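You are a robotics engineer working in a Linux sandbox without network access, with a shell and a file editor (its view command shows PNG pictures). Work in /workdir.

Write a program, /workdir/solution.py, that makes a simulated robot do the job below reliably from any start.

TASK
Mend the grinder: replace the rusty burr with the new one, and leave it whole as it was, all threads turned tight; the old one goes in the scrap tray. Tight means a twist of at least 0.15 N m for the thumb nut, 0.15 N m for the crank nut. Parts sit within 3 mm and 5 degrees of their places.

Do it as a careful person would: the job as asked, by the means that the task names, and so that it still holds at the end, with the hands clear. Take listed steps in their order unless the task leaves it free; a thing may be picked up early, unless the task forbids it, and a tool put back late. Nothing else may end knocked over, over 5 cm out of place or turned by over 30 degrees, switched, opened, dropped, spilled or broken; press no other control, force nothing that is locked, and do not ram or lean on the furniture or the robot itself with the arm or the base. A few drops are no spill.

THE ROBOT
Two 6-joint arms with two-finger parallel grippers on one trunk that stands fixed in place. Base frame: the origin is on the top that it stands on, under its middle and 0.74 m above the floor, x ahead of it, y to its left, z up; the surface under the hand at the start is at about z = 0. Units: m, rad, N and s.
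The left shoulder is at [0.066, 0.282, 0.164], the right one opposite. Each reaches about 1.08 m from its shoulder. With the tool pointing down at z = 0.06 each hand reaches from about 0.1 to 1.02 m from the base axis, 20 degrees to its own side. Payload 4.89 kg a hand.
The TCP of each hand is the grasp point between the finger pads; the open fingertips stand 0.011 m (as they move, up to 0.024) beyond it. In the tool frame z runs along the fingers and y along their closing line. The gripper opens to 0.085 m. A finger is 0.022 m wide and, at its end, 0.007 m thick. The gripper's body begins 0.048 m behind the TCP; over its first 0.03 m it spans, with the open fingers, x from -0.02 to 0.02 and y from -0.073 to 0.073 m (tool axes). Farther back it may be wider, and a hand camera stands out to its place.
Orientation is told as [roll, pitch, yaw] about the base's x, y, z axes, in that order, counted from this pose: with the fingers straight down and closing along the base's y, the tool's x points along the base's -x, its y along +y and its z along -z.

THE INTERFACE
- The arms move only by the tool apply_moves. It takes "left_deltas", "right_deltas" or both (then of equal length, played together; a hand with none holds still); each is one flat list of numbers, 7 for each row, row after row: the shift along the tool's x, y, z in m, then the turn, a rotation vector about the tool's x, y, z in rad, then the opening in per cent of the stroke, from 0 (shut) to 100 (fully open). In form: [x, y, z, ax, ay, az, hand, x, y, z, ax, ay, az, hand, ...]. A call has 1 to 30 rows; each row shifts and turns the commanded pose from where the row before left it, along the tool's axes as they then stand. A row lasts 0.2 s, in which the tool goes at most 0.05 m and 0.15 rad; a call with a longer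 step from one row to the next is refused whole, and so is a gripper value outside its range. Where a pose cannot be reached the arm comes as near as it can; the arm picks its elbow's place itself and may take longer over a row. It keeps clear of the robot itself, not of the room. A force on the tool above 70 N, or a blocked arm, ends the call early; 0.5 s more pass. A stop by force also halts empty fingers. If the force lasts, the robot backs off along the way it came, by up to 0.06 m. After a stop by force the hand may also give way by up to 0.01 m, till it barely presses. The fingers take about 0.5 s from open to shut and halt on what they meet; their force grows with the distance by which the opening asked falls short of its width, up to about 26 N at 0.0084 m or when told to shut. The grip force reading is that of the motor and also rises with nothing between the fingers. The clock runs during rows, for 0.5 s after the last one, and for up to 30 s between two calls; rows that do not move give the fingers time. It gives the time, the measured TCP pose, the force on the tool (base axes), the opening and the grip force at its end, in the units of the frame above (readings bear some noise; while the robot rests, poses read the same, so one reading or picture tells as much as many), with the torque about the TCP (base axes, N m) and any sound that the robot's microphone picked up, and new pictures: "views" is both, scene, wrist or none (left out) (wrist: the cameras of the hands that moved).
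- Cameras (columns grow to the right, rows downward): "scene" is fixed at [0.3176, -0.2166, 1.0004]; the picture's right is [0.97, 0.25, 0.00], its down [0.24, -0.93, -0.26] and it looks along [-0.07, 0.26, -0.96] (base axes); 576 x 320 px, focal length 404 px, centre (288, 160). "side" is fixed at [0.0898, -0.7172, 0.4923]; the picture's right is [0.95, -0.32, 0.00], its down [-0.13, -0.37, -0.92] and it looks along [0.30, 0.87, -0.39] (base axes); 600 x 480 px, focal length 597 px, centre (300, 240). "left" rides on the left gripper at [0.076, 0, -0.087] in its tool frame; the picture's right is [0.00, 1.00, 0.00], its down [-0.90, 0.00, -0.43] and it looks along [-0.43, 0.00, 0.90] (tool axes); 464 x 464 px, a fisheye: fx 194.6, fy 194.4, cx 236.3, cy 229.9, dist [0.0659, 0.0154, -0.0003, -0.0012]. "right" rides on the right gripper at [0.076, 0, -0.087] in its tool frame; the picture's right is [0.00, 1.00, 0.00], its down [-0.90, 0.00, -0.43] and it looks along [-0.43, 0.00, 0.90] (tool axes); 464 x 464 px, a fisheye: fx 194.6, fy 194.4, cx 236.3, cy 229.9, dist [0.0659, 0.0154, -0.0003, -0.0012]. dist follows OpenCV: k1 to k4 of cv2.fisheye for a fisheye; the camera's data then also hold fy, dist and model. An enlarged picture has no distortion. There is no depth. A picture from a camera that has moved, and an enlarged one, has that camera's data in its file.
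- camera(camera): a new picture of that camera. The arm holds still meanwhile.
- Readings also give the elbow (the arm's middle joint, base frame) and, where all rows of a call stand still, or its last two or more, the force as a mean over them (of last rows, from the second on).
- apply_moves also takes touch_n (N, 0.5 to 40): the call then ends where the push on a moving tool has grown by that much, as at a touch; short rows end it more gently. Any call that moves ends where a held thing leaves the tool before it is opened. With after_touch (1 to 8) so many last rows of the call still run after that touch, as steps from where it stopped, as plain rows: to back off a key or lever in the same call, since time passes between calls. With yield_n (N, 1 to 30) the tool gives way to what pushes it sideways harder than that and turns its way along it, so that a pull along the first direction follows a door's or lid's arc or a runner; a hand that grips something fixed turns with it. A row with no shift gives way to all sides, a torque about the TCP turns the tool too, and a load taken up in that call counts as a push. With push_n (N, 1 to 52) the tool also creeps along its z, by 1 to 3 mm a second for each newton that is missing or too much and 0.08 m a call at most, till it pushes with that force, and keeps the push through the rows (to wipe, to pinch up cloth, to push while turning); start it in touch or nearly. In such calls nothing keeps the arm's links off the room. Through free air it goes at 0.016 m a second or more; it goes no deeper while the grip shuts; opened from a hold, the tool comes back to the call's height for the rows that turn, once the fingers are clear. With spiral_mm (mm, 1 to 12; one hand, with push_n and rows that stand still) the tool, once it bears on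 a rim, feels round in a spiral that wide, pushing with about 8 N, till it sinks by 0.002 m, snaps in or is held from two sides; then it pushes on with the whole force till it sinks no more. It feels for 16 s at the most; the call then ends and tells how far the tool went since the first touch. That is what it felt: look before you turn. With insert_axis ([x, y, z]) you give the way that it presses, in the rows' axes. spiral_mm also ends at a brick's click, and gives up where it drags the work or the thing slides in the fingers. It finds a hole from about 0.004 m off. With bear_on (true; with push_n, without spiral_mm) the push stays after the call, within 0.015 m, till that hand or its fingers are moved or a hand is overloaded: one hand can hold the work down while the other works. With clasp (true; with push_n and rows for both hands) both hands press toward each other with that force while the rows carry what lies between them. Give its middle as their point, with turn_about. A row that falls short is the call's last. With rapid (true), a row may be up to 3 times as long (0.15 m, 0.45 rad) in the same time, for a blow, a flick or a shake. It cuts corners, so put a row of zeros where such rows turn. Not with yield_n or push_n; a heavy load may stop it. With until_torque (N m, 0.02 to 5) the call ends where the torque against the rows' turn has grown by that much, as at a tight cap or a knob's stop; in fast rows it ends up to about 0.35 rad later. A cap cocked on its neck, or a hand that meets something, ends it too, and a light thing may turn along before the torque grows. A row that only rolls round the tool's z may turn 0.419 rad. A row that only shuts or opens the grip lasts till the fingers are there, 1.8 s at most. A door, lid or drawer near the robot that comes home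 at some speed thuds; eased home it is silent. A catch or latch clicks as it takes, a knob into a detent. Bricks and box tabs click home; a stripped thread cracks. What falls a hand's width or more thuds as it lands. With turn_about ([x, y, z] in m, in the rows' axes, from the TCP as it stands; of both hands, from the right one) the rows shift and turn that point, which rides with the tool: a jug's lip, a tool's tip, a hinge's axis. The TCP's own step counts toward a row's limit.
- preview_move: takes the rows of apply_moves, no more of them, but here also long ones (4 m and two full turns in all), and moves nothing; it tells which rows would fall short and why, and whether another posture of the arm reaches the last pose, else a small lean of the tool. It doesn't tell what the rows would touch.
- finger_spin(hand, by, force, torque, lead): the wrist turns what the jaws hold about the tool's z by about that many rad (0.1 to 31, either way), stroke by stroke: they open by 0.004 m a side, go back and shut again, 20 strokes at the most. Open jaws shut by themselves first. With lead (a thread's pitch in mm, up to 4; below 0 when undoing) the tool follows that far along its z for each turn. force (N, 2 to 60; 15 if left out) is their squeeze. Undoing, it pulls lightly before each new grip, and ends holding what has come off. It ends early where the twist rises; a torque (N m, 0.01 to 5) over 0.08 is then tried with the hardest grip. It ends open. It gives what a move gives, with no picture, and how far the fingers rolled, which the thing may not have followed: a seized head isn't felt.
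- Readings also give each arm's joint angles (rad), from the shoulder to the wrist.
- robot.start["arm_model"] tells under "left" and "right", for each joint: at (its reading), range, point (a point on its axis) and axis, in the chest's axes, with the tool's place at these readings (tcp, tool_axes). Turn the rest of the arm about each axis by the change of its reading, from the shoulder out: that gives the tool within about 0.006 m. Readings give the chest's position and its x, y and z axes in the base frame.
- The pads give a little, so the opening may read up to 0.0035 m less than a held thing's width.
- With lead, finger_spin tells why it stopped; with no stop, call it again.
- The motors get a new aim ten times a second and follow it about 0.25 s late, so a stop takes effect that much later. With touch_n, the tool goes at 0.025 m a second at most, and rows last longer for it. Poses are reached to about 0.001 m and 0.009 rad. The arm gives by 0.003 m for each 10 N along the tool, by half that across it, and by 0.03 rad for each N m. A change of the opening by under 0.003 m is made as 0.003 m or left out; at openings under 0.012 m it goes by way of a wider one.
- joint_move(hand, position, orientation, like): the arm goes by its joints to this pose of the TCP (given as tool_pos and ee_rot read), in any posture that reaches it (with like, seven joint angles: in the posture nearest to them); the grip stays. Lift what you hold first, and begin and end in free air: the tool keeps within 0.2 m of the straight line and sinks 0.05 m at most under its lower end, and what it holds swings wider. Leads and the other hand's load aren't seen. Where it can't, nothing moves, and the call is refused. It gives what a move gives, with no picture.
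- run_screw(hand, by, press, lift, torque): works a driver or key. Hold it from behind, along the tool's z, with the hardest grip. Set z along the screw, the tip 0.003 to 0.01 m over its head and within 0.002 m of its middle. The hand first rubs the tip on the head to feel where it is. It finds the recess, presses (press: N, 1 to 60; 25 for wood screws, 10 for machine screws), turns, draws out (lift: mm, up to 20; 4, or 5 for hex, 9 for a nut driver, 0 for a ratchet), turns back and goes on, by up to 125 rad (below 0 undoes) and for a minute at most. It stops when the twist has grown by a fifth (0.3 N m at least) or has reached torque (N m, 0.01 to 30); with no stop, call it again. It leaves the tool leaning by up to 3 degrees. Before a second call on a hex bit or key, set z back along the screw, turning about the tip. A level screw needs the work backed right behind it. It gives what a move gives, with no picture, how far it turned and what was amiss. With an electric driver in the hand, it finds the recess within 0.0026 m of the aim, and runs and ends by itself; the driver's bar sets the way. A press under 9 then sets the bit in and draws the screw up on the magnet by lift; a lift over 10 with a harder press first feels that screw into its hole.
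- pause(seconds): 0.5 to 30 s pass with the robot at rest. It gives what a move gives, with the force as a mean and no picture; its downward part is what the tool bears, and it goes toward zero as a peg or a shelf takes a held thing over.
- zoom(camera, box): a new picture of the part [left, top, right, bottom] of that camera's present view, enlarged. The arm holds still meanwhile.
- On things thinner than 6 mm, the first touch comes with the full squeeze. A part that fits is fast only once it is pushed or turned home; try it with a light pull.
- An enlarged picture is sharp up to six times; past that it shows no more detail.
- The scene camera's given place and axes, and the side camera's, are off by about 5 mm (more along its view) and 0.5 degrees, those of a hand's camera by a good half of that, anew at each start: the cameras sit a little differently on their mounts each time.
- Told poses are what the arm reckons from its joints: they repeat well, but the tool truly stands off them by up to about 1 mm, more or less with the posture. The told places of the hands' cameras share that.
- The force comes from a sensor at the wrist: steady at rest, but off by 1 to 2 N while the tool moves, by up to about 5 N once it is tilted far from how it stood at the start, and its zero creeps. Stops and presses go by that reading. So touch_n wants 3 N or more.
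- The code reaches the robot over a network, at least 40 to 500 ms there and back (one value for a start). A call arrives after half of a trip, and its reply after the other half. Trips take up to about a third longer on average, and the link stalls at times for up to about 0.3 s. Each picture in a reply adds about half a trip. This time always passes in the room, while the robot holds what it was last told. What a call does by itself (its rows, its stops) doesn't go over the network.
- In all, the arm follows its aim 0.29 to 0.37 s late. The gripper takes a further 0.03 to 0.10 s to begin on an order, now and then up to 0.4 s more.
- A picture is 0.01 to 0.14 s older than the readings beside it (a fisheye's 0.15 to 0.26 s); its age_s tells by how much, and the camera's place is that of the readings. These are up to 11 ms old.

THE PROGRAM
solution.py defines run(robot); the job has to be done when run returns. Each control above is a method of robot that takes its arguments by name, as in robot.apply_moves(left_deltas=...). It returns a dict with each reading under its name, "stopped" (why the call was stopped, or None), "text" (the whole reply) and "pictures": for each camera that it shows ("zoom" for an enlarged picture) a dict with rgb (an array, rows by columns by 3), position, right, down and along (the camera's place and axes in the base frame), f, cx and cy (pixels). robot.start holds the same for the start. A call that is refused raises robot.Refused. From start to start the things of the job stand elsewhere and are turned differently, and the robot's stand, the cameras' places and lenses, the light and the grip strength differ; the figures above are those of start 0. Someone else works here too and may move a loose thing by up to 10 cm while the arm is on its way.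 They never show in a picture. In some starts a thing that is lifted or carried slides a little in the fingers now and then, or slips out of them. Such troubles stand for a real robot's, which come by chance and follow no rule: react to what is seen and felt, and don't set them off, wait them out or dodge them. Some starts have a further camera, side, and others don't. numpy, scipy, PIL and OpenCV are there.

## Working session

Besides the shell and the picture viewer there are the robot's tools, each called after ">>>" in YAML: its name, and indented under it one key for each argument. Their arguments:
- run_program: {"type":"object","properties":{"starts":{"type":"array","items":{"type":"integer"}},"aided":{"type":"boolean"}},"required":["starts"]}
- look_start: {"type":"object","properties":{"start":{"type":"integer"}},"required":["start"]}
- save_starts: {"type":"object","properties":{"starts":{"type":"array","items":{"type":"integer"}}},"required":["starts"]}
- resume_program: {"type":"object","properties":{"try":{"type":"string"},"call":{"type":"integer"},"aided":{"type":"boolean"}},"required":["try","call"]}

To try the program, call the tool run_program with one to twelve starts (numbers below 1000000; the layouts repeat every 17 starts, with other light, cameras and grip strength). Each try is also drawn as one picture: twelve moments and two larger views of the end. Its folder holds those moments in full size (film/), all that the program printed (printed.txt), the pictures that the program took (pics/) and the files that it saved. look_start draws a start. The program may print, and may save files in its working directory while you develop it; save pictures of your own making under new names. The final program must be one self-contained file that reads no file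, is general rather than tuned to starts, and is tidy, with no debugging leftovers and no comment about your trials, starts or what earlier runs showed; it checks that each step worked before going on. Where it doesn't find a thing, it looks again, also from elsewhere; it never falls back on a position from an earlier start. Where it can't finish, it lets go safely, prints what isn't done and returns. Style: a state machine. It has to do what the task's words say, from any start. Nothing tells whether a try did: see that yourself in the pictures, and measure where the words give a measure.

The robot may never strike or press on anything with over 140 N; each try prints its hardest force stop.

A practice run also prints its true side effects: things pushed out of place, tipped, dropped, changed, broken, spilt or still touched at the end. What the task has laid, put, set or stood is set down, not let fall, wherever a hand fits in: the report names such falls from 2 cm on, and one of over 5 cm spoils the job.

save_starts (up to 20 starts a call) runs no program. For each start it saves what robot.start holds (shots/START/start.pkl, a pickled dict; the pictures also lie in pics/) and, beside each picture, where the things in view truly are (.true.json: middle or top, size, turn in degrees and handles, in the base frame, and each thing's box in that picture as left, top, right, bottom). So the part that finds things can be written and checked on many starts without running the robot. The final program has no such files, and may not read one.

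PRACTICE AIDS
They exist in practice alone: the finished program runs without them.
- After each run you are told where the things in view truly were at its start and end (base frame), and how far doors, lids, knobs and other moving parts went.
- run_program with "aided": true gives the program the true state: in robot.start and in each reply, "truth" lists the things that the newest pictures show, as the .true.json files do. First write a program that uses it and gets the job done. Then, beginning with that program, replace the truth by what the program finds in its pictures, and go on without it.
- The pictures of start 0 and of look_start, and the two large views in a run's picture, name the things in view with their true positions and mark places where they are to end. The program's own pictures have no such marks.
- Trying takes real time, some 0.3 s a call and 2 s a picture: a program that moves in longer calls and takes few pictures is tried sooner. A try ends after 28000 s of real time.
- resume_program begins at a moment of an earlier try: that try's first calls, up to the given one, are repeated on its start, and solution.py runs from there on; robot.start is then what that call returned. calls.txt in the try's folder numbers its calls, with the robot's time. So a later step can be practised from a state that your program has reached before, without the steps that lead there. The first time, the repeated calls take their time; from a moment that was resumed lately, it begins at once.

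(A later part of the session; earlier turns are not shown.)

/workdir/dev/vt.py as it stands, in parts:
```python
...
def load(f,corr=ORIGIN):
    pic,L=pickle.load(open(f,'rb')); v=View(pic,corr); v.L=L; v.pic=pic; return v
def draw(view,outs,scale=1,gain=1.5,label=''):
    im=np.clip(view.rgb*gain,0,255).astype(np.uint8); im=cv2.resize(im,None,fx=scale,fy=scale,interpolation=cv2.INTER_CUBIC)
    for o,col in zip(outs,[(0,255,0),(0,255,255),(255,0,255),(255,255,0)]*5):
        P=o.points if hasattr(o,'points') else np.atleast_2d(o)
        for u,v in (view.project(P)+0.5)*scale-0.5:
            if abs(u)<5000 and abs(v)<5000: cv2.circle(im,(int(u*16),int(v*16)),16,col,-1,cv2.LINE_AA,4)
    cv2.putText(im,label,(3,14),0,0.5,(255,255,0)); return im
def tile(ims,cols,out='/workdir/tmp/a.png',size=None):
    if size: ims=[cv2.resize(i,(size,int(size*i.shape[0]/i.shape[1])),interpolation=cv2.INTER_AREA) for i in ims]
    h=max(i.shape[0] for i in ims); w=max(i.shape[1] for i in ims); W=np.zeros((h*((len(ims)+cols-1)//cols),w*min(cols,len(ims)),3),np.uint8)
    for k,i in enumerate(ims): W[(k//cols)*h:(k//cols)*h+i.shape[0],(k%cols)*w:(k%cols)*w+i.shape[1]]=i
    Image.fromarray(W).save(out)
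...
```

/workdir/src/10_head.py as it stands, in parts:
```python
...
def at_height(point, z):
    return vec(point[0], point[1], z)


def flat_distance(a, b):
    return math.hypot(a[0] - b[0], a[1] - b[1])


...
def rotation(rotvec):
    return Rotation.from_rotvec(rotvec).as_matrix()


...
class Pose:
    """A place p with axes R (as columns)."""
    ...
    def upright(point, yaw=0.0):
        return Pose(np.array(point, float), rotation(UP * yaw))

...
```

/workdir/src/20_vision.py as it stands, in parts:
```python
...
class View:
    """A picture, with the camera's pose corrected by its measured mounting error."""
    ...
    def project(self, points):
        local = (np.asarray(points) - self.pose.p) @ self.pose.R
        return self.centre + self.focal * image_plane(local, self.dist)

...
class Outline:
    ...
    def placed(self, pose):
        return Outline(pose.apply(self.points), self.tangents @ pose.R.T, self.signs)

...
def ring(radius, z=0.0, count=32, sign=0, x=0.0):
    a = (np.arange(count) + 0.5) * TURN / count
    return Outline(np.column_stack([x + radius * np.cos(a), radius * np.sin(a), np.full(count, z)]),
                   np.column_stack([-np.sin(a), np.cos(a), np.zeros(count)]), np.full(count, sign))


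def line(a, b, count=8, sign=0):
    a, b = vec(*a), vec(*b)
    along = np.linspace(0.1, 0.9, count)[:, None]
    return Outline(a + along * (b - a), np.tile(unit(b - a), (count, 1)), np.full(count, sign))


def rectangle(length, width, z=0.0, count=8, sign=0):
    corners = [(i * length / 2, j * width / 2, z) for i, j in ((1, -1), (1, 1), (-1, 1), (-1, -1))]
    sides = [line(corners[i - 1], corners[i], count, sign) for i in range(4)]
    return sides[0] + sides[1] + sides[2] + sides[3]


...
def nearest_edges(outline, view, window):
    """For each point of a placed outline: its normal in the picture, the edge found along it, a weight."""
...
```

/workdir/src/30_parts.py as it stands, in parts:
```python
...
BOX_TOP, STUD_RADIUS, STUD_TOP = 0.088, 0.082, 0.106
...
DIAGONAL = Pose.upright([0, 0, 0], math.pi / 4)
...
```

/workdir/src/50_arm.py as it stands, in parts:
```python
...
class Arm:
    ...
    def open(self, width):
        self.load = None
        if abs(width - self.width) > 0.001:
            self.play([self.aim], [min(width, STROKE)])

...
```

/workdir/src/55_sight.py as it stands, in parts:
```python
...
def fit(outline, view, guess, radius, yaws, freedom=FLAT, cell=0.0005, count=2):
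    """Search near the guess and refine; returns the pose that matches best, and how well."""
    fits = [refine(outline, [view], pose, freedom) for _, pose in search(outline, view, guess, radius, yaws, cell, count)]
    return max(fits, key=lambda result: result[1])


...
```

View /workdir/tmp/a.png

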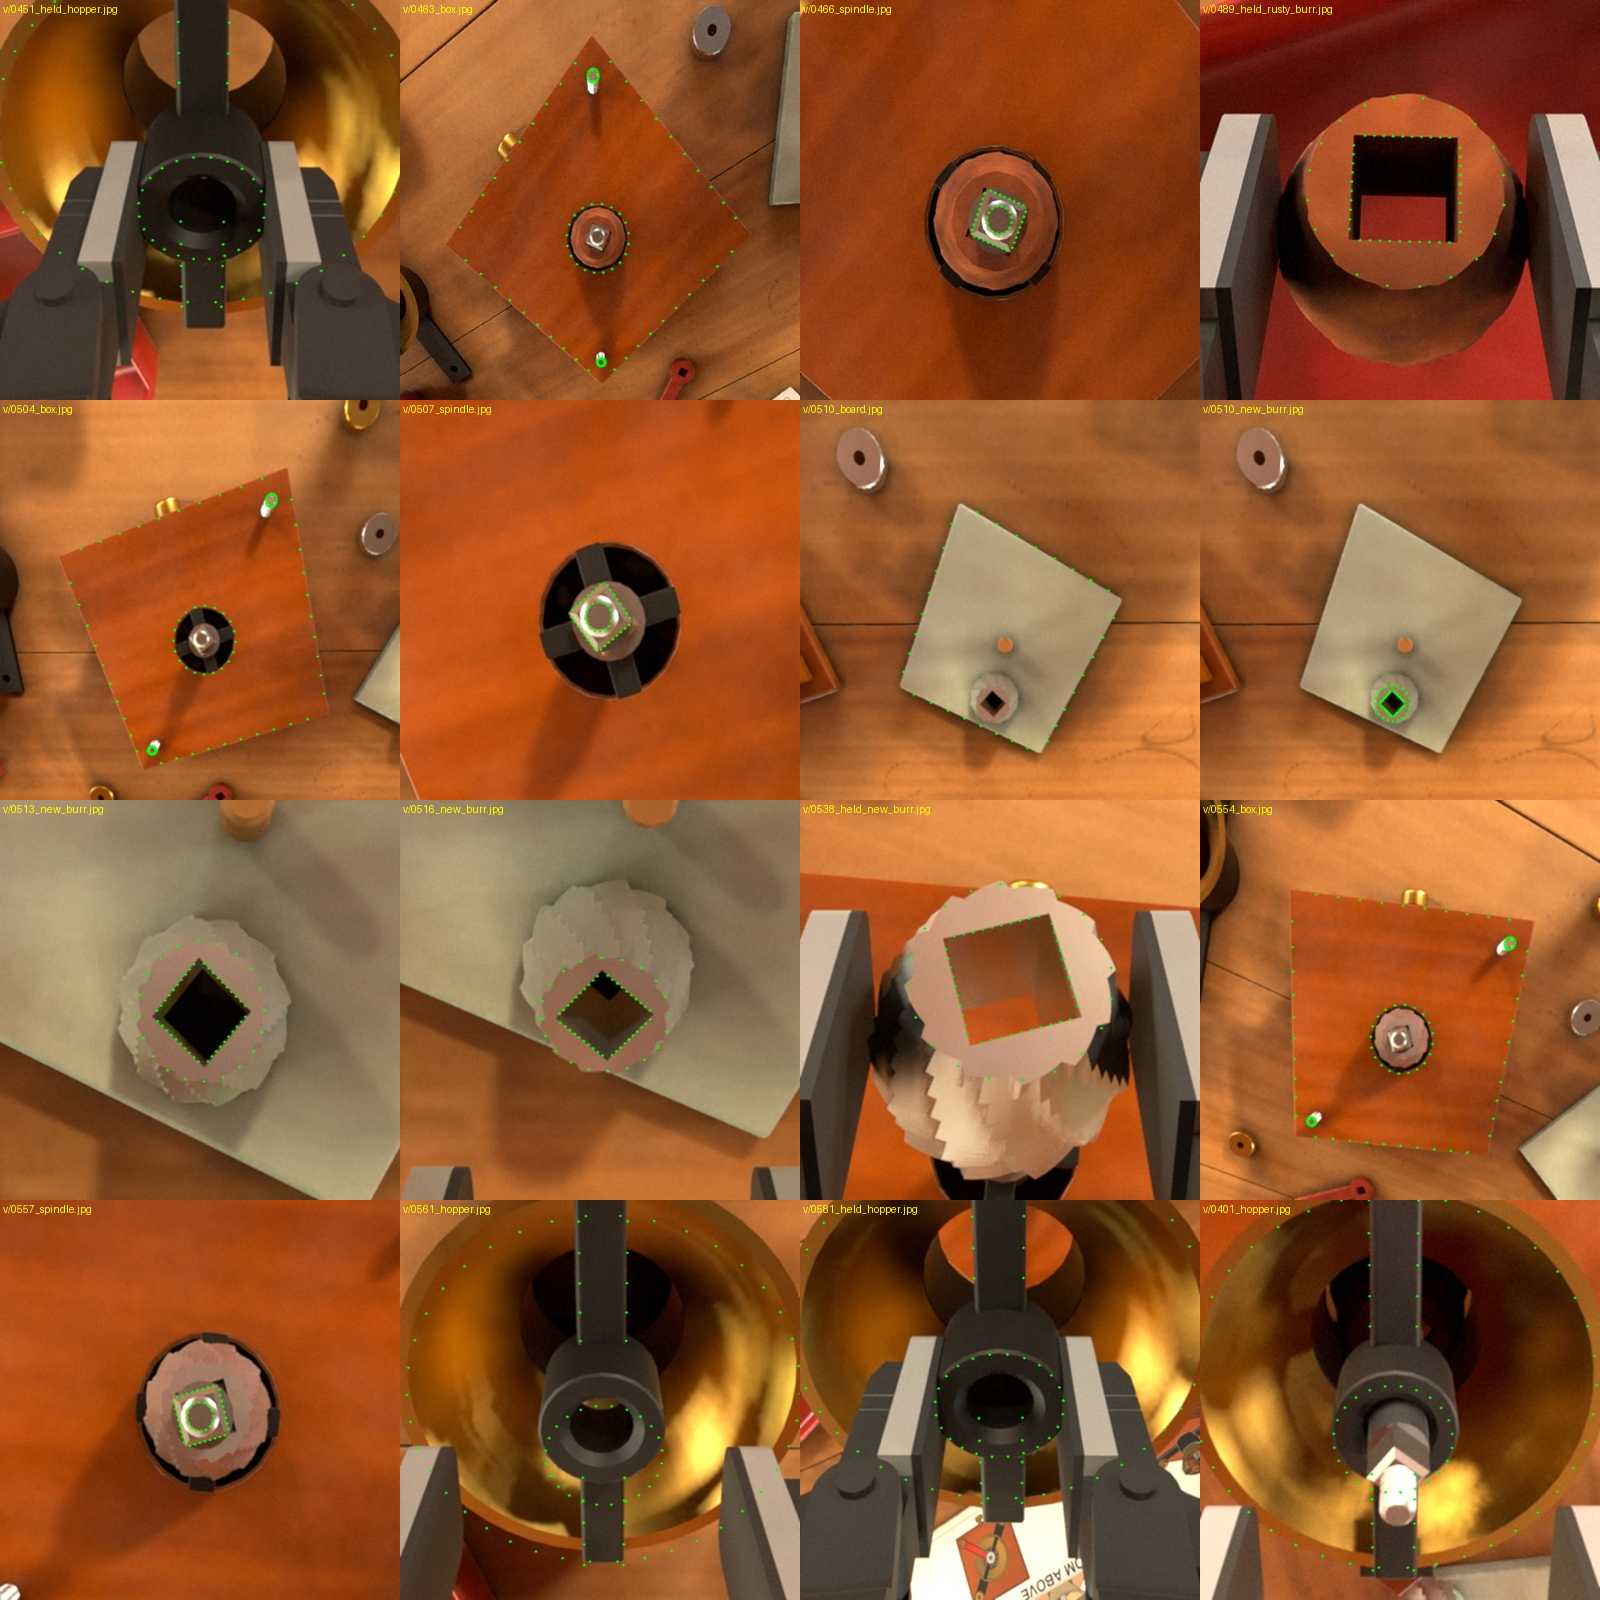

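```bash
cd /workdir; t(){ awk -v a=$2 -v b=$3 -v m=${5:-1} '$1>=a && $1<=b && ($1%m<2 || m==1)' $1/trace.txt | python3 -c "
import sys,re
for l in sys.stdin:
    h,r=l.split(' l [',1); L,R=('['+r).split(' | r '); x=L if '$4'=='l' else R
    print(re.sub(r'apply_moves|_deltas|[{}\x27]','',h),x.split(' [\x27')[0].replace(', ',' '))
"; }; declare -f t > dev/t.sh; t runs/014_start2 192 204 l; t runs/014_start2 205 268 l 14; t runs/014_start2 269 275 l; echo; t runs/014_start7 375 392 r
```

```text
192  left: 4 t=324.8 [0.3998 0.1372 0.1398] [-0.002 0.0 -1.691] F[0.7 0.3 1.4] T[-0.04 0.1 0.01] w0.045 q-1.306
193 pause seconds: 0.5 t=325.8 [0.3998 0.1372 0.1399] [-0.002 0.0 -1.691] F[0.7 0.0 1.4] T[0.0 0.08 0.0] w0.045 q-1.304
194  left: 1 t=326.8 [0.4003 0.1359 0.1396] [-0.002 0.0 -1.7] F[0.3 -0.4 0.6] T[0.06 0.03 0.0] w0.045 q-1.312
195 pause seconds: 0.5 t=327.9 [0.4003 0.1359 0.1395] [-0.002 0.0 -1.7] F[0.2 -0.4 0.2] T[0.06 0.03 0.0] w0.045 q-1.312
196  left: 1 t=328.9 [0.401 0.1374 0.1398] [-0.002 0.0 -1.7] F[-0.2 -0.9 0.9] T[0.11 -0.04 -0.01] w0.045 q-1.316
197 pause seconds: 0.5 t=329.9 [0.4011 0.1374 0.1398] [-0.002 0.0 -1.7] F[-0.3 -0.9 0.2] T[0.11 -0.04 -0.01] w0.045 q-1.314
198  left: 1 t=330.9 [0.4 0.137 0.1396] [-0.002 0.0 -1.7] F[-0.2 -1.1 0.9] T[0.13 -0.03 -0.01] w0.045 q-1.312
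199  left: 4, touch_n: 6 t=332.5 [0.3999 0.1371 0.1242] [-0.002 0.0 -1.7] F[0.6 -0.2 1.0] T[0.01 0.09 0.0] w0.045 q-1.312
200  left: 1 t=333.5 [0.3999 0.1371 0.1243] [-0.002 0.0 -1.7] F[0.7 -0.2 1.2] T[0.02 0.1 0.0] w0.045 q-1.312
201 pause seconds: 0.5 t=334.6 [0.3999 0.1371 0.1243] [-0.002 0.0 -1.7] F[0.7 0.0 1.1] T[0.0 0.11 -0.01] w0.045 q-1.312
202  left: 1 t=335.5 [0.4002 0.1362 0.1233] [-0.002 0.0 -1.7] F[0.4 -0.5 0.9] T[0.05 0.05 0.0] w0.045 q-1.311
203 pause seconds: 0.5 t=336.6 [0.4002 0.1362 0.1233] [-0.002 0.0 -1.7] F[0.5 -0.4 0.6] T[0.04 0.07 0.0] w0.045 q-1.311
204  left: 1 t=337.6 [0.4002 0.1362 0.1233] [-0.002 0.0 -1.7] F[0.4 -0.4 1.0] T[0.05 0.05 0.0] w0.045 q-1.311
210  left: 5 t=346.2 [0.4002 0.1365 0.1234] [-0.002 -0.002 -2.319] F[0.2 -0.3 0.7] T[0.04 0.04 -0.01] w0.0332 q-1.934
211  left: 5 t=348.2 [0.3998 0.1368 0.1238] [0.0 0.004 -1.082] F[0.9 -0.9 1.1] T[0.09 0.13 -0.03] w0.0248 q-0.695
224  left: 5 t=376.3 [0.3999 0.1373 0.1247] [-0.003 0.0 -2.316] F[0.2 -0.4 0.6] T[0.04 0.03 -0.02] w0.0329 q-1.929
225  left: 5 t=378.2 [0.4001 0.1371 0.1252] [-0.002 0.002 -1.084] F[-0.4 -0.5 1.8] T[0.12 0.02 -0.04] w0.0245 q-0.698
238  left: 5 t=404.5 [0.3996 0.1371 0.1264] [0.0 -0.002 -2.319] F[0.0 -1.1 0.7] T[0.15 -0.01 0.0] w0.0329 q-1.934
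239  left: 5 t=406.4 [0.3997 0.137 0.1267] [0.0 -0.002 -1.084] F[0.2 -0.4 1.4] T[0.06 0.02 -0.04] w0.0248 q-0.698
252  left: 5 t=433.8 [0.4005 0.1373 0.1282] [0.0 -0.002 -2.322] F[1.0 -1.4 0.9] T[0.18 0.15 0.0] w0.0332 q-1.936
253  left: 5 t=435.8 [0.3996 0.1377 0.1284] [-0.002 0.004 -1.079] F[-3.1 2.6 1.4] T[0.15 -0.05 -0.05] w0.0248 q-0.691
266  left: 5 t=463.4 [0.4004 0.1375 0.1299] [-0.003 0.002 -2.319] F[0.4 -1.2 1.5] T[0.16 0.04 0.0] w0.0329 q-1.934
267  left: 5 t=465.4 [0.3994 0.1377 0.1301] [-0.002 0.005 -1.083] F[-2.4 2.6 1.4] T[0.11 0.02 -0.02] w0.0245 q-0.696
269  left: 5 t=469.8 [0.4 0.1374 0.1291] [0.002 0.002 -1.081] F[0.1 -0.4 1.3] T[0.06 0.09 0.01] w0.0248 q-0.693
270  left: 5 t=471.7 [0.4002 0.1372 0.1298] [0.002 0.0 -2.318] F[0.0 -0.1 0.1] T[-0.01 0.0 0.0] w0.0329 q-1.932
271  left: 5 t=473.7 [0.4001 0.1372 0.1299] [0.004 0.0 -1.079] F[0.1 -1.4 1.5] T[0.2 0.04 0.0] w0.0248 q-0.691
272 pause seconds: 0.5 t=474.8 [0.4002 0.1372 0.1299] [0.004 0.0 -1.079] F[0.1 -1.7 1.3] T[0.21 0.02 0.0] w0.0248 q-0.691
273  left: 3 t=476.2 [0.4001 0.1374 0.1327] [0.004 0.002 -1.079] F[0.7 -0.7 0.6] T[0.09 0.11 -0.01] w0.0248 q-0.691
274 pause seconds: 0.5 t=477.3 [0.4001 0.1374 0.1327] [0.004 0.0 -1.079] F[0.5 -0.6 0.8] T[0.07 0.09 -0.01] w0.0248 q-0.691
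275  left: 2, touch_n: 9 t=478.6 [0.3998 0.1373 0.1411] [0.004 0.0 -1.079] F[1.7 -0.5 0.9] T[0.07 0.24 0.0] w0.0 q-0.691

375  right: 5 t=710.1 [0.3738 0.0237 0.1305] [0.002 -0.002 2.038] F[-0.7 1.1 -0.1] T[-0.15 -0.12 -0.02] w0.0327 q-1.333 []

376  right: 5 t=712.1 [0.3736 0.0225 0.1304] [0.005 -0.009 -2.994] F[-3.3 -4.3 1.0] T[-0.26 -0.05 -0.01] w0.0243 q-2.585 []

377 pause seconds: 0.5 t=713.4 [0.3736 0.0226 0.1304] [0.005 -0.009 -2.994] F[-3.1 -4.4 0.9] T[-0.24 -0.04 -0.01] w0.0243 q-2.587 []

378  right: 3 t=714.9 [0.3738 0.0227 0.1316] [0.005 -0.011 -2.994] F[-2.7 -3.0 -1.4] T[-0.3 -0.04 -0.03] w0.0243 q-2.587 []

379 pause seconds: 0.5 t=716.1 [0.3738 0.0227 0.1317] [0.003 -0.011 -2.994] F[-2.8 -3.0 -1.1] T[-0.29 -0.03 -0.02] w0.0243 q-2.587 []

380  right: 1 t=717.2 [0.3737 0.0224 0.1306] [0.003 -0.007 -2.994] F[-1.0 -2.9 0.6] T[-0.29 -0.06 -0.02] w0.0243 q-2.585 []

381  right: 5 t=719.7 [0.3739 0.0233 0.129] [0.003 -0.001 2.039] F[-0.6 0.6 -0.2] T[-0.08 -0.07 -0.02] w0.0334 q-1.335 []

382  right: 5 t=721.7 [0.3742 0.0227 0.1292] [0.003 -0.007 -2.991] F[-0.8 -3.6 0.9] T[-0.22 -0.09 -0.05] w0.0247 q-2.588 []

383  right: 5 t=724.2 [0.3735 0.0235 0.1299] [0.004 -0.002 2.04] F[-0.8 0.9 -0.2] T[-0.12 -0.13 -0.02] w0.0323 q-1.333 []

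384  right: 5 t=726.2 [0.3735 0.0225 0.1301] [0.005 -0.005 -2.997] F[-1.0 -2.1 0.5] T[-0.3 -0.07 0.0] w0.0247 q-2.581 []

385  right: 5 t=728.3 [0.3741 0.0237 0.1297] [0.002 0.002 2.044] F[-0.5 1.0 -0.3] T[-0.15 -0.08 -0.02] w0.0327 q-1.337 []

386  right: 5 t=730.4 [0.3737 0.0227 0.1299] [0.003 -0.002 -2.995] F[-0.6 -3.4 0.4] T[-0.22 -0.08 -0.01] w0.0239 q-2.583 []

387  right: 5 t=732.9 [0.3737 0.0238 0.1296] [0.0 0.0 2.046] F[-0.9 1.0 0.3] T[-0.17 -0.12 -0.02] w0.0331 q-1.339 []

388  right: 5 t=734.9 [0.3734 0.0226 0.1298] [0.009 -0.005 -2.993] F[-3.2 -1.4 0.8] T[-0.18 0.04 -0.01] w0.0247 q-2.583 []

389 pause seconds: 0.5 t=736.2 [0.3735 0.0225 0.1298] [0.009 -0.005 -2.993] F[-3.1 -1.6 0.8] T[-0.17 0.03 -0.01] w0.0247 q-2.583 []

390  right: 3 t=737.6 [0.3739 0.023 0.1322] [0.009 -0.005 -2.995] F[-2.3 -1.8 -1.8] T[-0.19 0.0 -0.01] w0.0247 q-2.581 []

391 pause seconds: 0.5 t=738.9 [0.3739 0.023 0.1323] [0.011 -0.005 -2.995] F[-2.3 -1.8 -1.4] T[-0.21 -0.01 -0.01] w0.0247 q-2.581 []

392  right: 1 t=740.0 [0.3738 0.023 0.1299] [0.007 -0.004 -2.995] F[-1.0 -0.6 1.4] T[-0.1 -0.05 -0.03] w0.0247 q-2.58 []
```

```bash
cd /workdir; cat >> dev/vt.py <<'E'
def vload(f):
    """f = runs/x/v/NNNN_name.pose or NNNN.pkl"""
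    d=pickle.load(open(os.path.join(os.path.dirname(f),os.path.basename(f)[:4]+'.pkl'),'rb'))
    v=View(d['pic'],Pose(*d['corr'])); v.tool=Pose(*d['tool']); v.truth=d['truth']; v.tone=d['tone']; v.side=d['side']; v.f=f
    if f.endswith('.pose'): v.fit=Pose(*pickle.load(open(f,'rb')))
    return v
def T_of(v,name,near=None):
    T=[t for t in v.truth if t['name']==name and 'centre' in t]
    if near is not None: T.sort(key=lambda t: flat_distance(t['centre'],near))
    return T[0] if T else None
def bundle(make,x0,sx,items,windows=(6,4,3,2.5,2)):
    """make(x,view,pose)->outline; items=[(view,pose,freedom)]"""
    x0=np.array(x0,float); sx=np.array(sx,float); n=len(x0); u=np.zeros(n+6*len(items))
    def pl(u,k):
        v,p,fr=items[k]; s=u[n+6*k:n+6*k+6]*fr; q=p@Pose(s[:3],rotation(s[3:])); return make(x0+u[:n]*sx,v,p).placed(q),q
    for w in windows:
        E=[nearest_edges(pl(u,k)[0],items[k][0],w) for k in range(len(items))]
        def res(u):
            r=np.concatenate([((items[k][0].project(pl(u,k)[0].points)-E[k][1])*E[k][0]).sum(1) for k in range(len(items))]); return r
        W=np.concatenate([e[2] for e in E]); r=res(u); J=np.column_stack([(res(u+.01*d)-r)/.01 for d in np.eye(len(u))]); s=np.zeros(len(u))
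        for _ in range(5):
            t=.25*W/(1+((r+J@s)/(.3*w))**2); H=J.T@(t[:,None]*J)+np.eye(len(u)); s=-np.linalg.solve(H,J.T@(t*r)+u)
        u=u+s
    print('x mm',((x0+u[:n]*sx)*1000).round(2),'\nsd  ',(np.sqrt(np.diag(np.linalg.inv(H)))[:n]*sx*1000).round(2),'match %.2f'%np.mean(W*(abs(res(u))<1.2)))
    return x0+u[:n]*sx,[pl(u,k) for k in range(len(items))]
E
cat > dev/t8.py <<'E'
exec(open('/workdir/dev/vt.py').read())
for name,z,r0 in (('crank_nut',.2115,.0124),('thumb_nut',.108,.0114)):
    I=[]
    for f in sorted(glob.glob(f'runs/014*/v/*{name}.pose')):
        v=vload(f)
        if 'held' in f or int(os.path.basename(f)[:4])<58: continue
        I.append((v,Pose.upright(at_height(v.fit.p,z)),[.001,.001,.00005,0,0,0]))
    print(name,len(I)); x,o=bundle(lambda x,v,p: ring(x[0],0,48)+ring(x[1],0,24),[r0,.0033],[.001,.001],I)
ims=[]; I=[]
for f in sorted(glob.glob('runs/014*/v/*_box.pose')):
    v=vload(f); k=int(os.path.basename(f)[:4])
    if 50<k<430: I.append((v,Pose.upright(at_height(v.fit.p,0),v.fit.yaw),[.001,.001,.0001,0,0,.02]))
print(len(I))
def mk(x,v,p):
    o=rectangle(x[0],x[0],BOX_TOP,count=14).placed(DIAGONAL)+ring(x[1],.157,40)+ring(x[2],.157,40)
    for s in (1,-1):
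        o+=line((s*.025,x[3],.16),(s*.046,x[3],.16),5)+line((s*.025,-x[3],.16),(s*.046,-x[3],.16),5)+line((s*x[4],-.004,.16),(s*x[4],.004,.16),3)
        o+=line((s*.062,x[5],.094),(s*.07,x[5],.094),3)+line((s*.062,-x[5],.094),(s*.07,-x[5],.094),3)
    return o
x,o=bundle(mk,[.146,.0425,.046,.0047,.047,.011],[.002]*6,I[:12],(4,3,2.5,2,2))
ims+=[draw(I[0][0],[o[0][0]],gain=1.3)]
for f in ('runs/014_start7/v/0430_hopper.pose','runs/014_start13/v/0401_hopper.pose'):
    v=vload(f); b=vload(sorted(g for g in glob.glob(os.path.dirname(f)+'/*_box.pose') if g<f)[-1]).fit
    b=Pose.upright(at_height(b.p,0),b.yaw)
    ims.append(draw(v,[mk(x,v,b).placed(b),ring(.0116,.178).placed(b)],gain=1.3))
tile(ims,3)
E
python3 dev/t8.py
```

```text
crank_nut 10
x mm [12.47  3.25] 
sd   [0.02 0.02] match 0.79
thumb_nut 5
x mm [11.42  3.28] 
sd   [0.03 0.04] match 0.88
17
x mm [148.23  42.43  46.06   5.36  46.63  11.82] 
sd   [0.12 0.05 0.05 0.07 0.11 0.13] match 0.83
```

View /workdir/tmp/a.png

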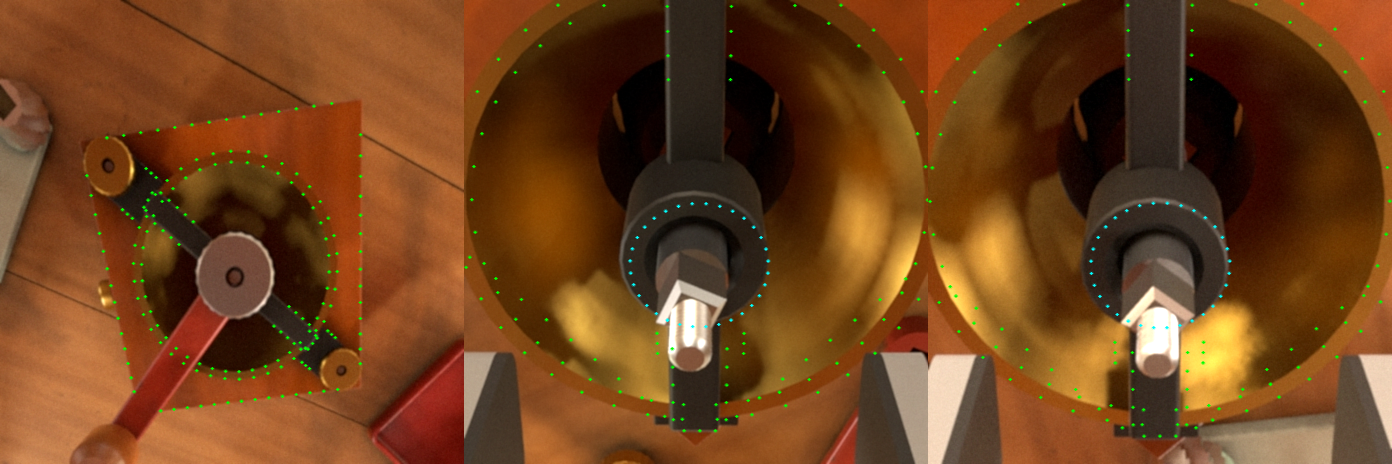

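```bash
cd /workdir && wc -l src/*.py dev/*.py && ls runs
```

```text
   137 src/10_head.py
   199 src/20_vision.py
    73 src/30_parts.py
   101 src/40_shape.py
   255 src/50_arm.py
    41 src/55_sight.py
   588 src/60_job.py
    67 dev/base.py
    33 dev/base2.py
    84 dev/debug.py
    22 dev/e1.py
    27 dev/e10.py
    29 dev/e11.py
    17 dev/e2.py
    24 dev/e3.py
    25 dev/e4.py
    21 dev/e5.py
    27 dev/e6.py
    37 dev/e7.py
    26 dev/e8.py
    30 dev/e9.py
    12 dev/mont.py
    23 dev/t1.py
    31 dev/t2.py
     6 dev/t3.py
    18 dev/t4.py
    13 dev/t5.py
     9 dev/t6.py
    10 dev/t7.py
    26 dev/t8.py
    57 dev/vt.py
  2068 total
002_start0
003_start0
004_start0
005_start0
006_start0
007_start0
008_start0
009_start2
009_start5
009_start7
009_start9
010_start0
011_start0
012_start0
012_start1
012_start10
012_start11
012_start12
012_start15
012_start16
012_start3
012_start6
012_start7
013_start2
013_start8
014_start13
014_start2
014_start7
014_start8
014_start9
```

```bash
cd /workdir && cat src/10_head.py src/20_vision.py
```

```text
"""Mend the coffee grinder: swap the rusty burr for the new one and rebuild the grinder.

The job is a state machine (class Job). Every part is found with the hand cameras by
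fitting its edges, is measured again in the fingers before it is put on, and every
step is checked by sight or by feel before the next begins.
"""
import copy
import itertools
import math
from dataclasses import dataclass
from enum import Enum

import cv2
import numpy as np
from scipy.optimize import least_squares
from scipy.spatial.transform import Rotation

# ---------------------------------------------------------------- geometry

UP = np.array([0.0, 0.0, 1.0])
TOOL_DOWN = np.diag([-1.0, 1.0, -1.0])
TURN = 2 * math.pi


def vec(*values):
    return np.array(values, float)


def unit(v):
    return v / max(np.linalg.norm(v), 1e-12)


def heading(angle):
    return vec(math.cos(angle), math.sin(angle), 0)


def bearing(v):
    return math.atan2(v[1], v[0])


def at_height(point, z):
    return vec(point[0], point[1], z)


def flat_distance(a, b):
    return math.hypot(a[0] - b[0], a[1] - b[1])


def wrap(angle, period=TURN):
    return (angle + period / 2) % period - period / 2


def rotation(rotvec):
    return Rotation.from_rotvec(rotvec).as_matrix()


def rotvec_of(matrix):
    return Rotation.from_matrix(matrix).as_rotvec()


def swing(a, b):
    """The shortest rotation that takes direction a to direction b."""
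    axis = np.cross(a, b)
    if np.linalg.norm(axis) < 1e-9:
        axis = np.cross(a, vec(0.6, 0.8, 0.1))
    return rotation(unit(axis) * math.acos(np.clip(a @ b, -1, 1)))


def tool_axes(yaw, pitch=0.0):
    return Rotation.from_euler('xyz', [0, pitch, yaw]).as_matrix() @ TOOL_DOWN


@dataclass(frozen=True)
class Pose:
    """A place p with axes R (as columns)."""
    p: np.ndarray
    R: np.ndarray

    @staticmethod
    def upright(point, yaw=0.0):
        return Pose(np.array(point, float), rotation(UP * yaw))

    def __matmul__(self, other):
        return Pose(self.p + self.R @ other.p, self.R @ other.R)

    def inverse(self):
        return Pose(-self.R.T @ self.p, self.R.T)

    def apply(self, points):
        return np.asarray(points) @ self.R.T + self.p

    def shifted(self, offset):
        return Pose(self.p + offset, self.R)

    def turned(self, rotvec):
        return Pose(self.p, rotation(rotvec) @ self.R)

    @property
    def axis(self):
        return self.R[:, 2]

    @property
    def yaw(self):
        return bearing(self.R[:, 0])

    @property
    def tilt(self):
        return math.acos(np.clip(self.R[2, 2], -1, 1))


ORIGIN = Pose.upright([0, 0, 0])


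def tool_pose(point, yaw, pitch=0.0):
    return Pose(np.array(point, float), tool_axes(yaw, pitch))


def tool_yaw(pose):
    return bearing(pose.R[:, 1]) - math.pi / 2


def glide(start, goal, step=0.04, turn_step=0.14, whole_turns=0):
    """Evenly spaced poses from just after start to goal; whole_turns takes the yaw the other way round."""
    yaw = wrap(tool_yaw(goal) - tool_yaw(start)) + whole_turns * TURN
    lean = rotvec_of(rotation(-UP * yaw) @ goal.R @ start.R.T)
    shift = goal.p - start.p
    count = max(1, math.ceil(np.linalg.norm(shift) / step - 1e-6),
                math.ceil(math.hypot(abs(yaw) + abs(lean[2]), np.linalg.norm(lean[:2])) / turn_step))
    shares = np.arange(1, count + 1)[:, None] / count
    axes = rotation(shares * UP * yaw) @ rotation(shares * lean) @ start.R
    return [Pose(start.p + share * shift, R) for share, R in zip(shares, axes)]


class Trouble(Exception):
    """A step did not go as it should."""


# ---------------------------------------------------------------- pictures and edge fitting

RED, GREY = vec(2.5, -5, 2.5), vec(-3, 0, 3)


class View:
    """A picture, with the camera's pose corrected by its measured mounting error."""

    def __init__(self, picture, correction=ORIGIN):
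        axes = np.column_stack([picture['right'], picture['down'], picture['along']])
        self.told = Pose(np.array(picture['position'], float), Rotation.from_matrix(axes).as_matrix())
        self.pose = self.told @ correction
        self.focal = vec(picture['f'], picture.get('fy', picture['f']))
        self.centre = vec(picture['cx'], picture['cy']) - 0.5
        self.dist = picture['dist'] if picture.get('model') == 'fisheye' else None
        self.rgb = np.asarray(picture['rgb'], np.float32)
        self.tones = cv2.GaussianBlur(np.log(self.rgb + 20), (0, 0), 1.0)

    def project(self, points):
        local = (np.asarray(points) - self.pose.p) @ self.pose.R
        return self.centre + self.focal * image_plane(local, self.dist)

    def inside(self, pixels, margin=3):
        height, width = self.rgb.shape[:2]
        u, v = pixels[..., 0], pixels[..., 1]
        framed = (u > margin) & (u < width - margin) & (v > margin) & (v < height - margin)
        return framed if self.dist is None else framed & (np.linalg.norm(pixels - self.centre, axis=-1) < 0.47 * width)

    def table_tone(self):
        table, valid = self.top_down(self.tones, at_height(self.pose.p, 0) * [1, 0.7, 1], 0.0, 15, 0.015)
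        return np.median(table[valid], axis=0)

    def coloured(self, colour, table_tone):
        """The same view, bright only where it stands out from the table's tone toward that colour."""
        view = copy.copy(self)
        view.tones = np.repeat(((self.tones - table_tone) @ colour > 1)[..., None], 3, -1).astype(np.float32)
        return view

    def top_down(self, image, centre, z, reach, cell):
        """The image laid onto the level plane at height z, indexed [x, y], and where it is valid."""
        steps = np.arange(-reach, reach + 1) * cell
        grid = np.stack(np.meshgrid(centre[0] + steps, centre[1] + steps, [z], indexing='ij'), -1)
        pixels = self.project(grid[:, :, 0])
        return sample(image, pixels), self.inside(pixels)


def image_plane(local, dist=None):
    """Points in a camera's axes, projected for a focal length of 1."""
    if dist is None:
        return local[..., :2] / np.maximum(local[..., 2:], 1e-3)
    off_axis = np.maximum(np.linalg.norm(local[..., :2], axis=-1, keepdims=True), 1e-9)
    angle = np.minimum(np.arctan2(off_axis, local[..., 2:]), 1.6)
    bend = 1 + sum(k * angle ** (2 * i + 2) for i, k in enumerate(dist))
    return local[..., :2] * angle * bend / off_axis


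def sample(image, pixels):
    return cv2.remap(image, pixels.astype(np.float32), None, cv2.INTER_LINEAR,
                     borderMode=cv2.BORDER_REPLICATE)


@dataclass(frozen=True)
class Outline:
    """Points on a thing's edges, each with the edge's direction.

    sign is +1 where the picture must grow brighter to the right of that direction
    (seen from above), -1 where darker, and 0 where either may be.
    """
    points: np.ndarray
    tangents: np.ndarray
    signs: np.ndarray

    def __add__(self, other):
        return Outline(np.vstack([self.points, other.points]), np.vstack([self.tangents, other.tangents]),
                       np.concatenate([self.signs, other.signs]))

    def placed(self, pose):
        return Outline(pose.apply(self.points), self.tangents @ pose.R.T, self.signs)

    def only(self, keep):
        return Outline(self.points[keep], self.tangents[keep], self.signs[keep])


def ring(radius, z=0.0, count=32, sign=0, x=0.0):
    a = (np.arange(count) + 0.5) * TURN / count
    return Outline(np.column_stack([x + radius * np.cos(a), radius * np.sin(a), np.full(count, z)]),
                   np.column_stack([-np.sin(a), np.cos(a), np.zeros(count)]), np.full(count, sign))


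def line(a, b, count=8, sign=0):
    a, b = vec(*a), vec(*b)
    along = np.linspace(0.1, 0.9, count)[:, None]
    return Outline(a + along * (b - a), np.tile(unit(b - a), (count, 1)), np.full(count, sign))


def rectangle(length, width, z=0.0, count=8, sign=0):
    corners = [(i * length / 2, j * width / 2, z) for i, j in ((1, -1), (1, 1), (-1, 1), (-1, -1))]
    sides = [line(corners[i - 1], corners[i], count, sign) for i in range(4)]
    return sides[0] + sides[1] + sides[2] + sides[3]


def edge_strength(slope, sign):
    """How strong an edge is, from the slope of the three colours across it."""
    size = np.sqrt((slope ** 2).mean(-1))
    return np.where(sign == 0, size, np.maximum(sign * slope.mean(-1), 0))


def search(outline, view, centre, radius, yaws=(0.0,), cell=0.0005, count=1):
    """The best places of an upright thing within radius of centre: a list of (score, pose)."""
    span = max(1, round(radius / cell))
    reach = span + int(np.hypot(*outline.points[:, :2].T).max() / cell) + 2
    pixel = np.linalg.norm(view.project(centre + vec(cell, 0, 0)) - view.project(centre))
    tones = cv2.GaussianBlur(view.tones, (0, 0), max(0.6 * pixel, 0.3))
    heights = np.round(outline.points[:, 2], 3)
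    directions = np.arange(24) * TURN / 24
    slopes, maps = {}, {}
    for z in set(heights):
        image, valid = view.top_down(tones, centre, centre[2] + z, reach, cell)
        slopes[z] = [slope * valid[..., None] for slope in np.gradient(image, axis=(0, 1))]

    def response(z, direction, sign):
        key = z, direction if sign else direction % 12, sign
        if key not in maps:
            (dx, dy), (c, s, _) = slopes[z], heading(directions[direction])
            across = edge_strength(s * dx - c * dy, sign)
            along = edge_strength(c * dx + s * dy, 0)
            maps[key] = (np.maximum(across - 0.5 * along, 0) / (across + 0.03)).astype(np.float32)
        return maps[key]

    scores = np.zeros((len(yaws), 2 * span + 1, 2 * span + 1), np.float32)
    for total, yaw in zip(scores, yaws):
        turned = outline.placed(Pose.upright([0, 0, 0], yaw))
        for point, tangent, sign, z in zip(turned.points, turned.tangents, turned.signs, heights):
            i, j = np.round(point[:2] / cell).astype(int) + reach - span
            direction = round(bearing(tangent) / TURN * 24) % 24
            total += response(z, direction, sign)[i:i + 2 * span + 1, j:j + 2 * span + 1]
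    best, best_yaw = scores.max(0) / len(heights), scores.argmax(0)
    found = []
    for _ in range(count):
        i, j = np.unravel_index(best.argmax(), best.shape)
        place = centre + vec(i - span, j - span, 0) * cell
        found.append((float(best[i, j]), Pose.upright(place, yaws[best_yaw[i, j]])))
        best[max(i - 12, 0):i + 13, max(j - 12, 0):j + 13] = 0
    return found


def nearest_edges(outline, view, window):
    """For each point of a placed outline: its normal in the picture, the edge found along it, a weight."""
    pixels = view.project(outline.points)
    along = view.project(outline.points + 1e-4 * outline.tangents) - pixels
    along /= np.maximum(np.linalg.norm(along, axis=1, keepdims=True), 1e-9)
    normals = np.column_stack([-along[:, 1], along[:, 0]])
    offsets = np.arange(-window - 1, window + 1.01, 0.5)
    profile = np.mean([sample(view.tones, (pixels + side * along)[:, None] + offsets[:, None] * normals[:, None])
                       for side in (-2, 0, 2)], axis=0)
    strength = edge_strength(profile[:, 2:] - profile[:, :-2], outline.signs[:, None])
    before, here, after = strength[:, :-2], strength[:, 1:-1], strength[:, 2:]
    offsets = offsets[2:-2]
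    merit = np.where((here >= before) & (here > after), here / (here + 0.05), 0)
    merit *= np.exp(-(offsets / window) ** 2)
    rows, peak = np.arange(len(pixels)), merit.argmax(1)
    before, here, after = before[rows, peak], here[rows, peak], after[rows, peak]
    shift = offsets[peak] + 0.25 * np.clip((after - before) / np.maximum(2 * here - before - after, 1e-6), -1, 1)
    weights = here ** 2 / (here ** 2 + 0.015 ** 2) * (merit[rows, peak] > 0) * view.inside(pixels)
    return normals, pixels + shift[:, None] * normals, weights


def refine(outline, views, pose, freedom, windows=(8, 6, 4, 3, 2.5, 2.5)):
    """Fit a pose to the edges in the views; returns it and the share of the outline that was matched.

    freedom says how far the pose is expected to be off: along, then about, its own three axes.
    """
    freedom = np.array(freedom, float)
    change = np.zeros(6)

    def moved(scaled):
        step = scaled * freedom
        return pose @ Pose(step[:3], rotation(step[3:]))

    def misfit(scaled, edges):
        points = moved(scaled).apply(outline.points)
        return np.concatenate([((view.project(points) - found) * normals).sum(1)
                               for view, (normals, found, _) in zip(views, edges)])

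    for window in windows:
        placed = outline.placed(moved(change))
        edges = [nearest_edges(placed, view, window) for view in views]
        weights = np.concatenate([weight for _, _, weight in edges])
        errors = misfit(change, edges)
        slopes = np.column_stack([(misfit(change + 0.01 * d, edges) - errors) / 0.01 for d in np.eye(6)])
        step = np.zeros(6)
        for _ in range(4):
            trust = 0.25 * weights / (1 + ((errors + slopes @ step) / (0.3 * window)) ** 2)
            step = -np.linalg.solve(slopes.T @ (trust[:, None] * slopes) + np.eye(6),
                                    slopes.T @ (trust * errors) + change)
        change = change + step
    return moved(change), float(np.mean(weights * (np.abs(misfit(change, edges)) < 1.2)))
```

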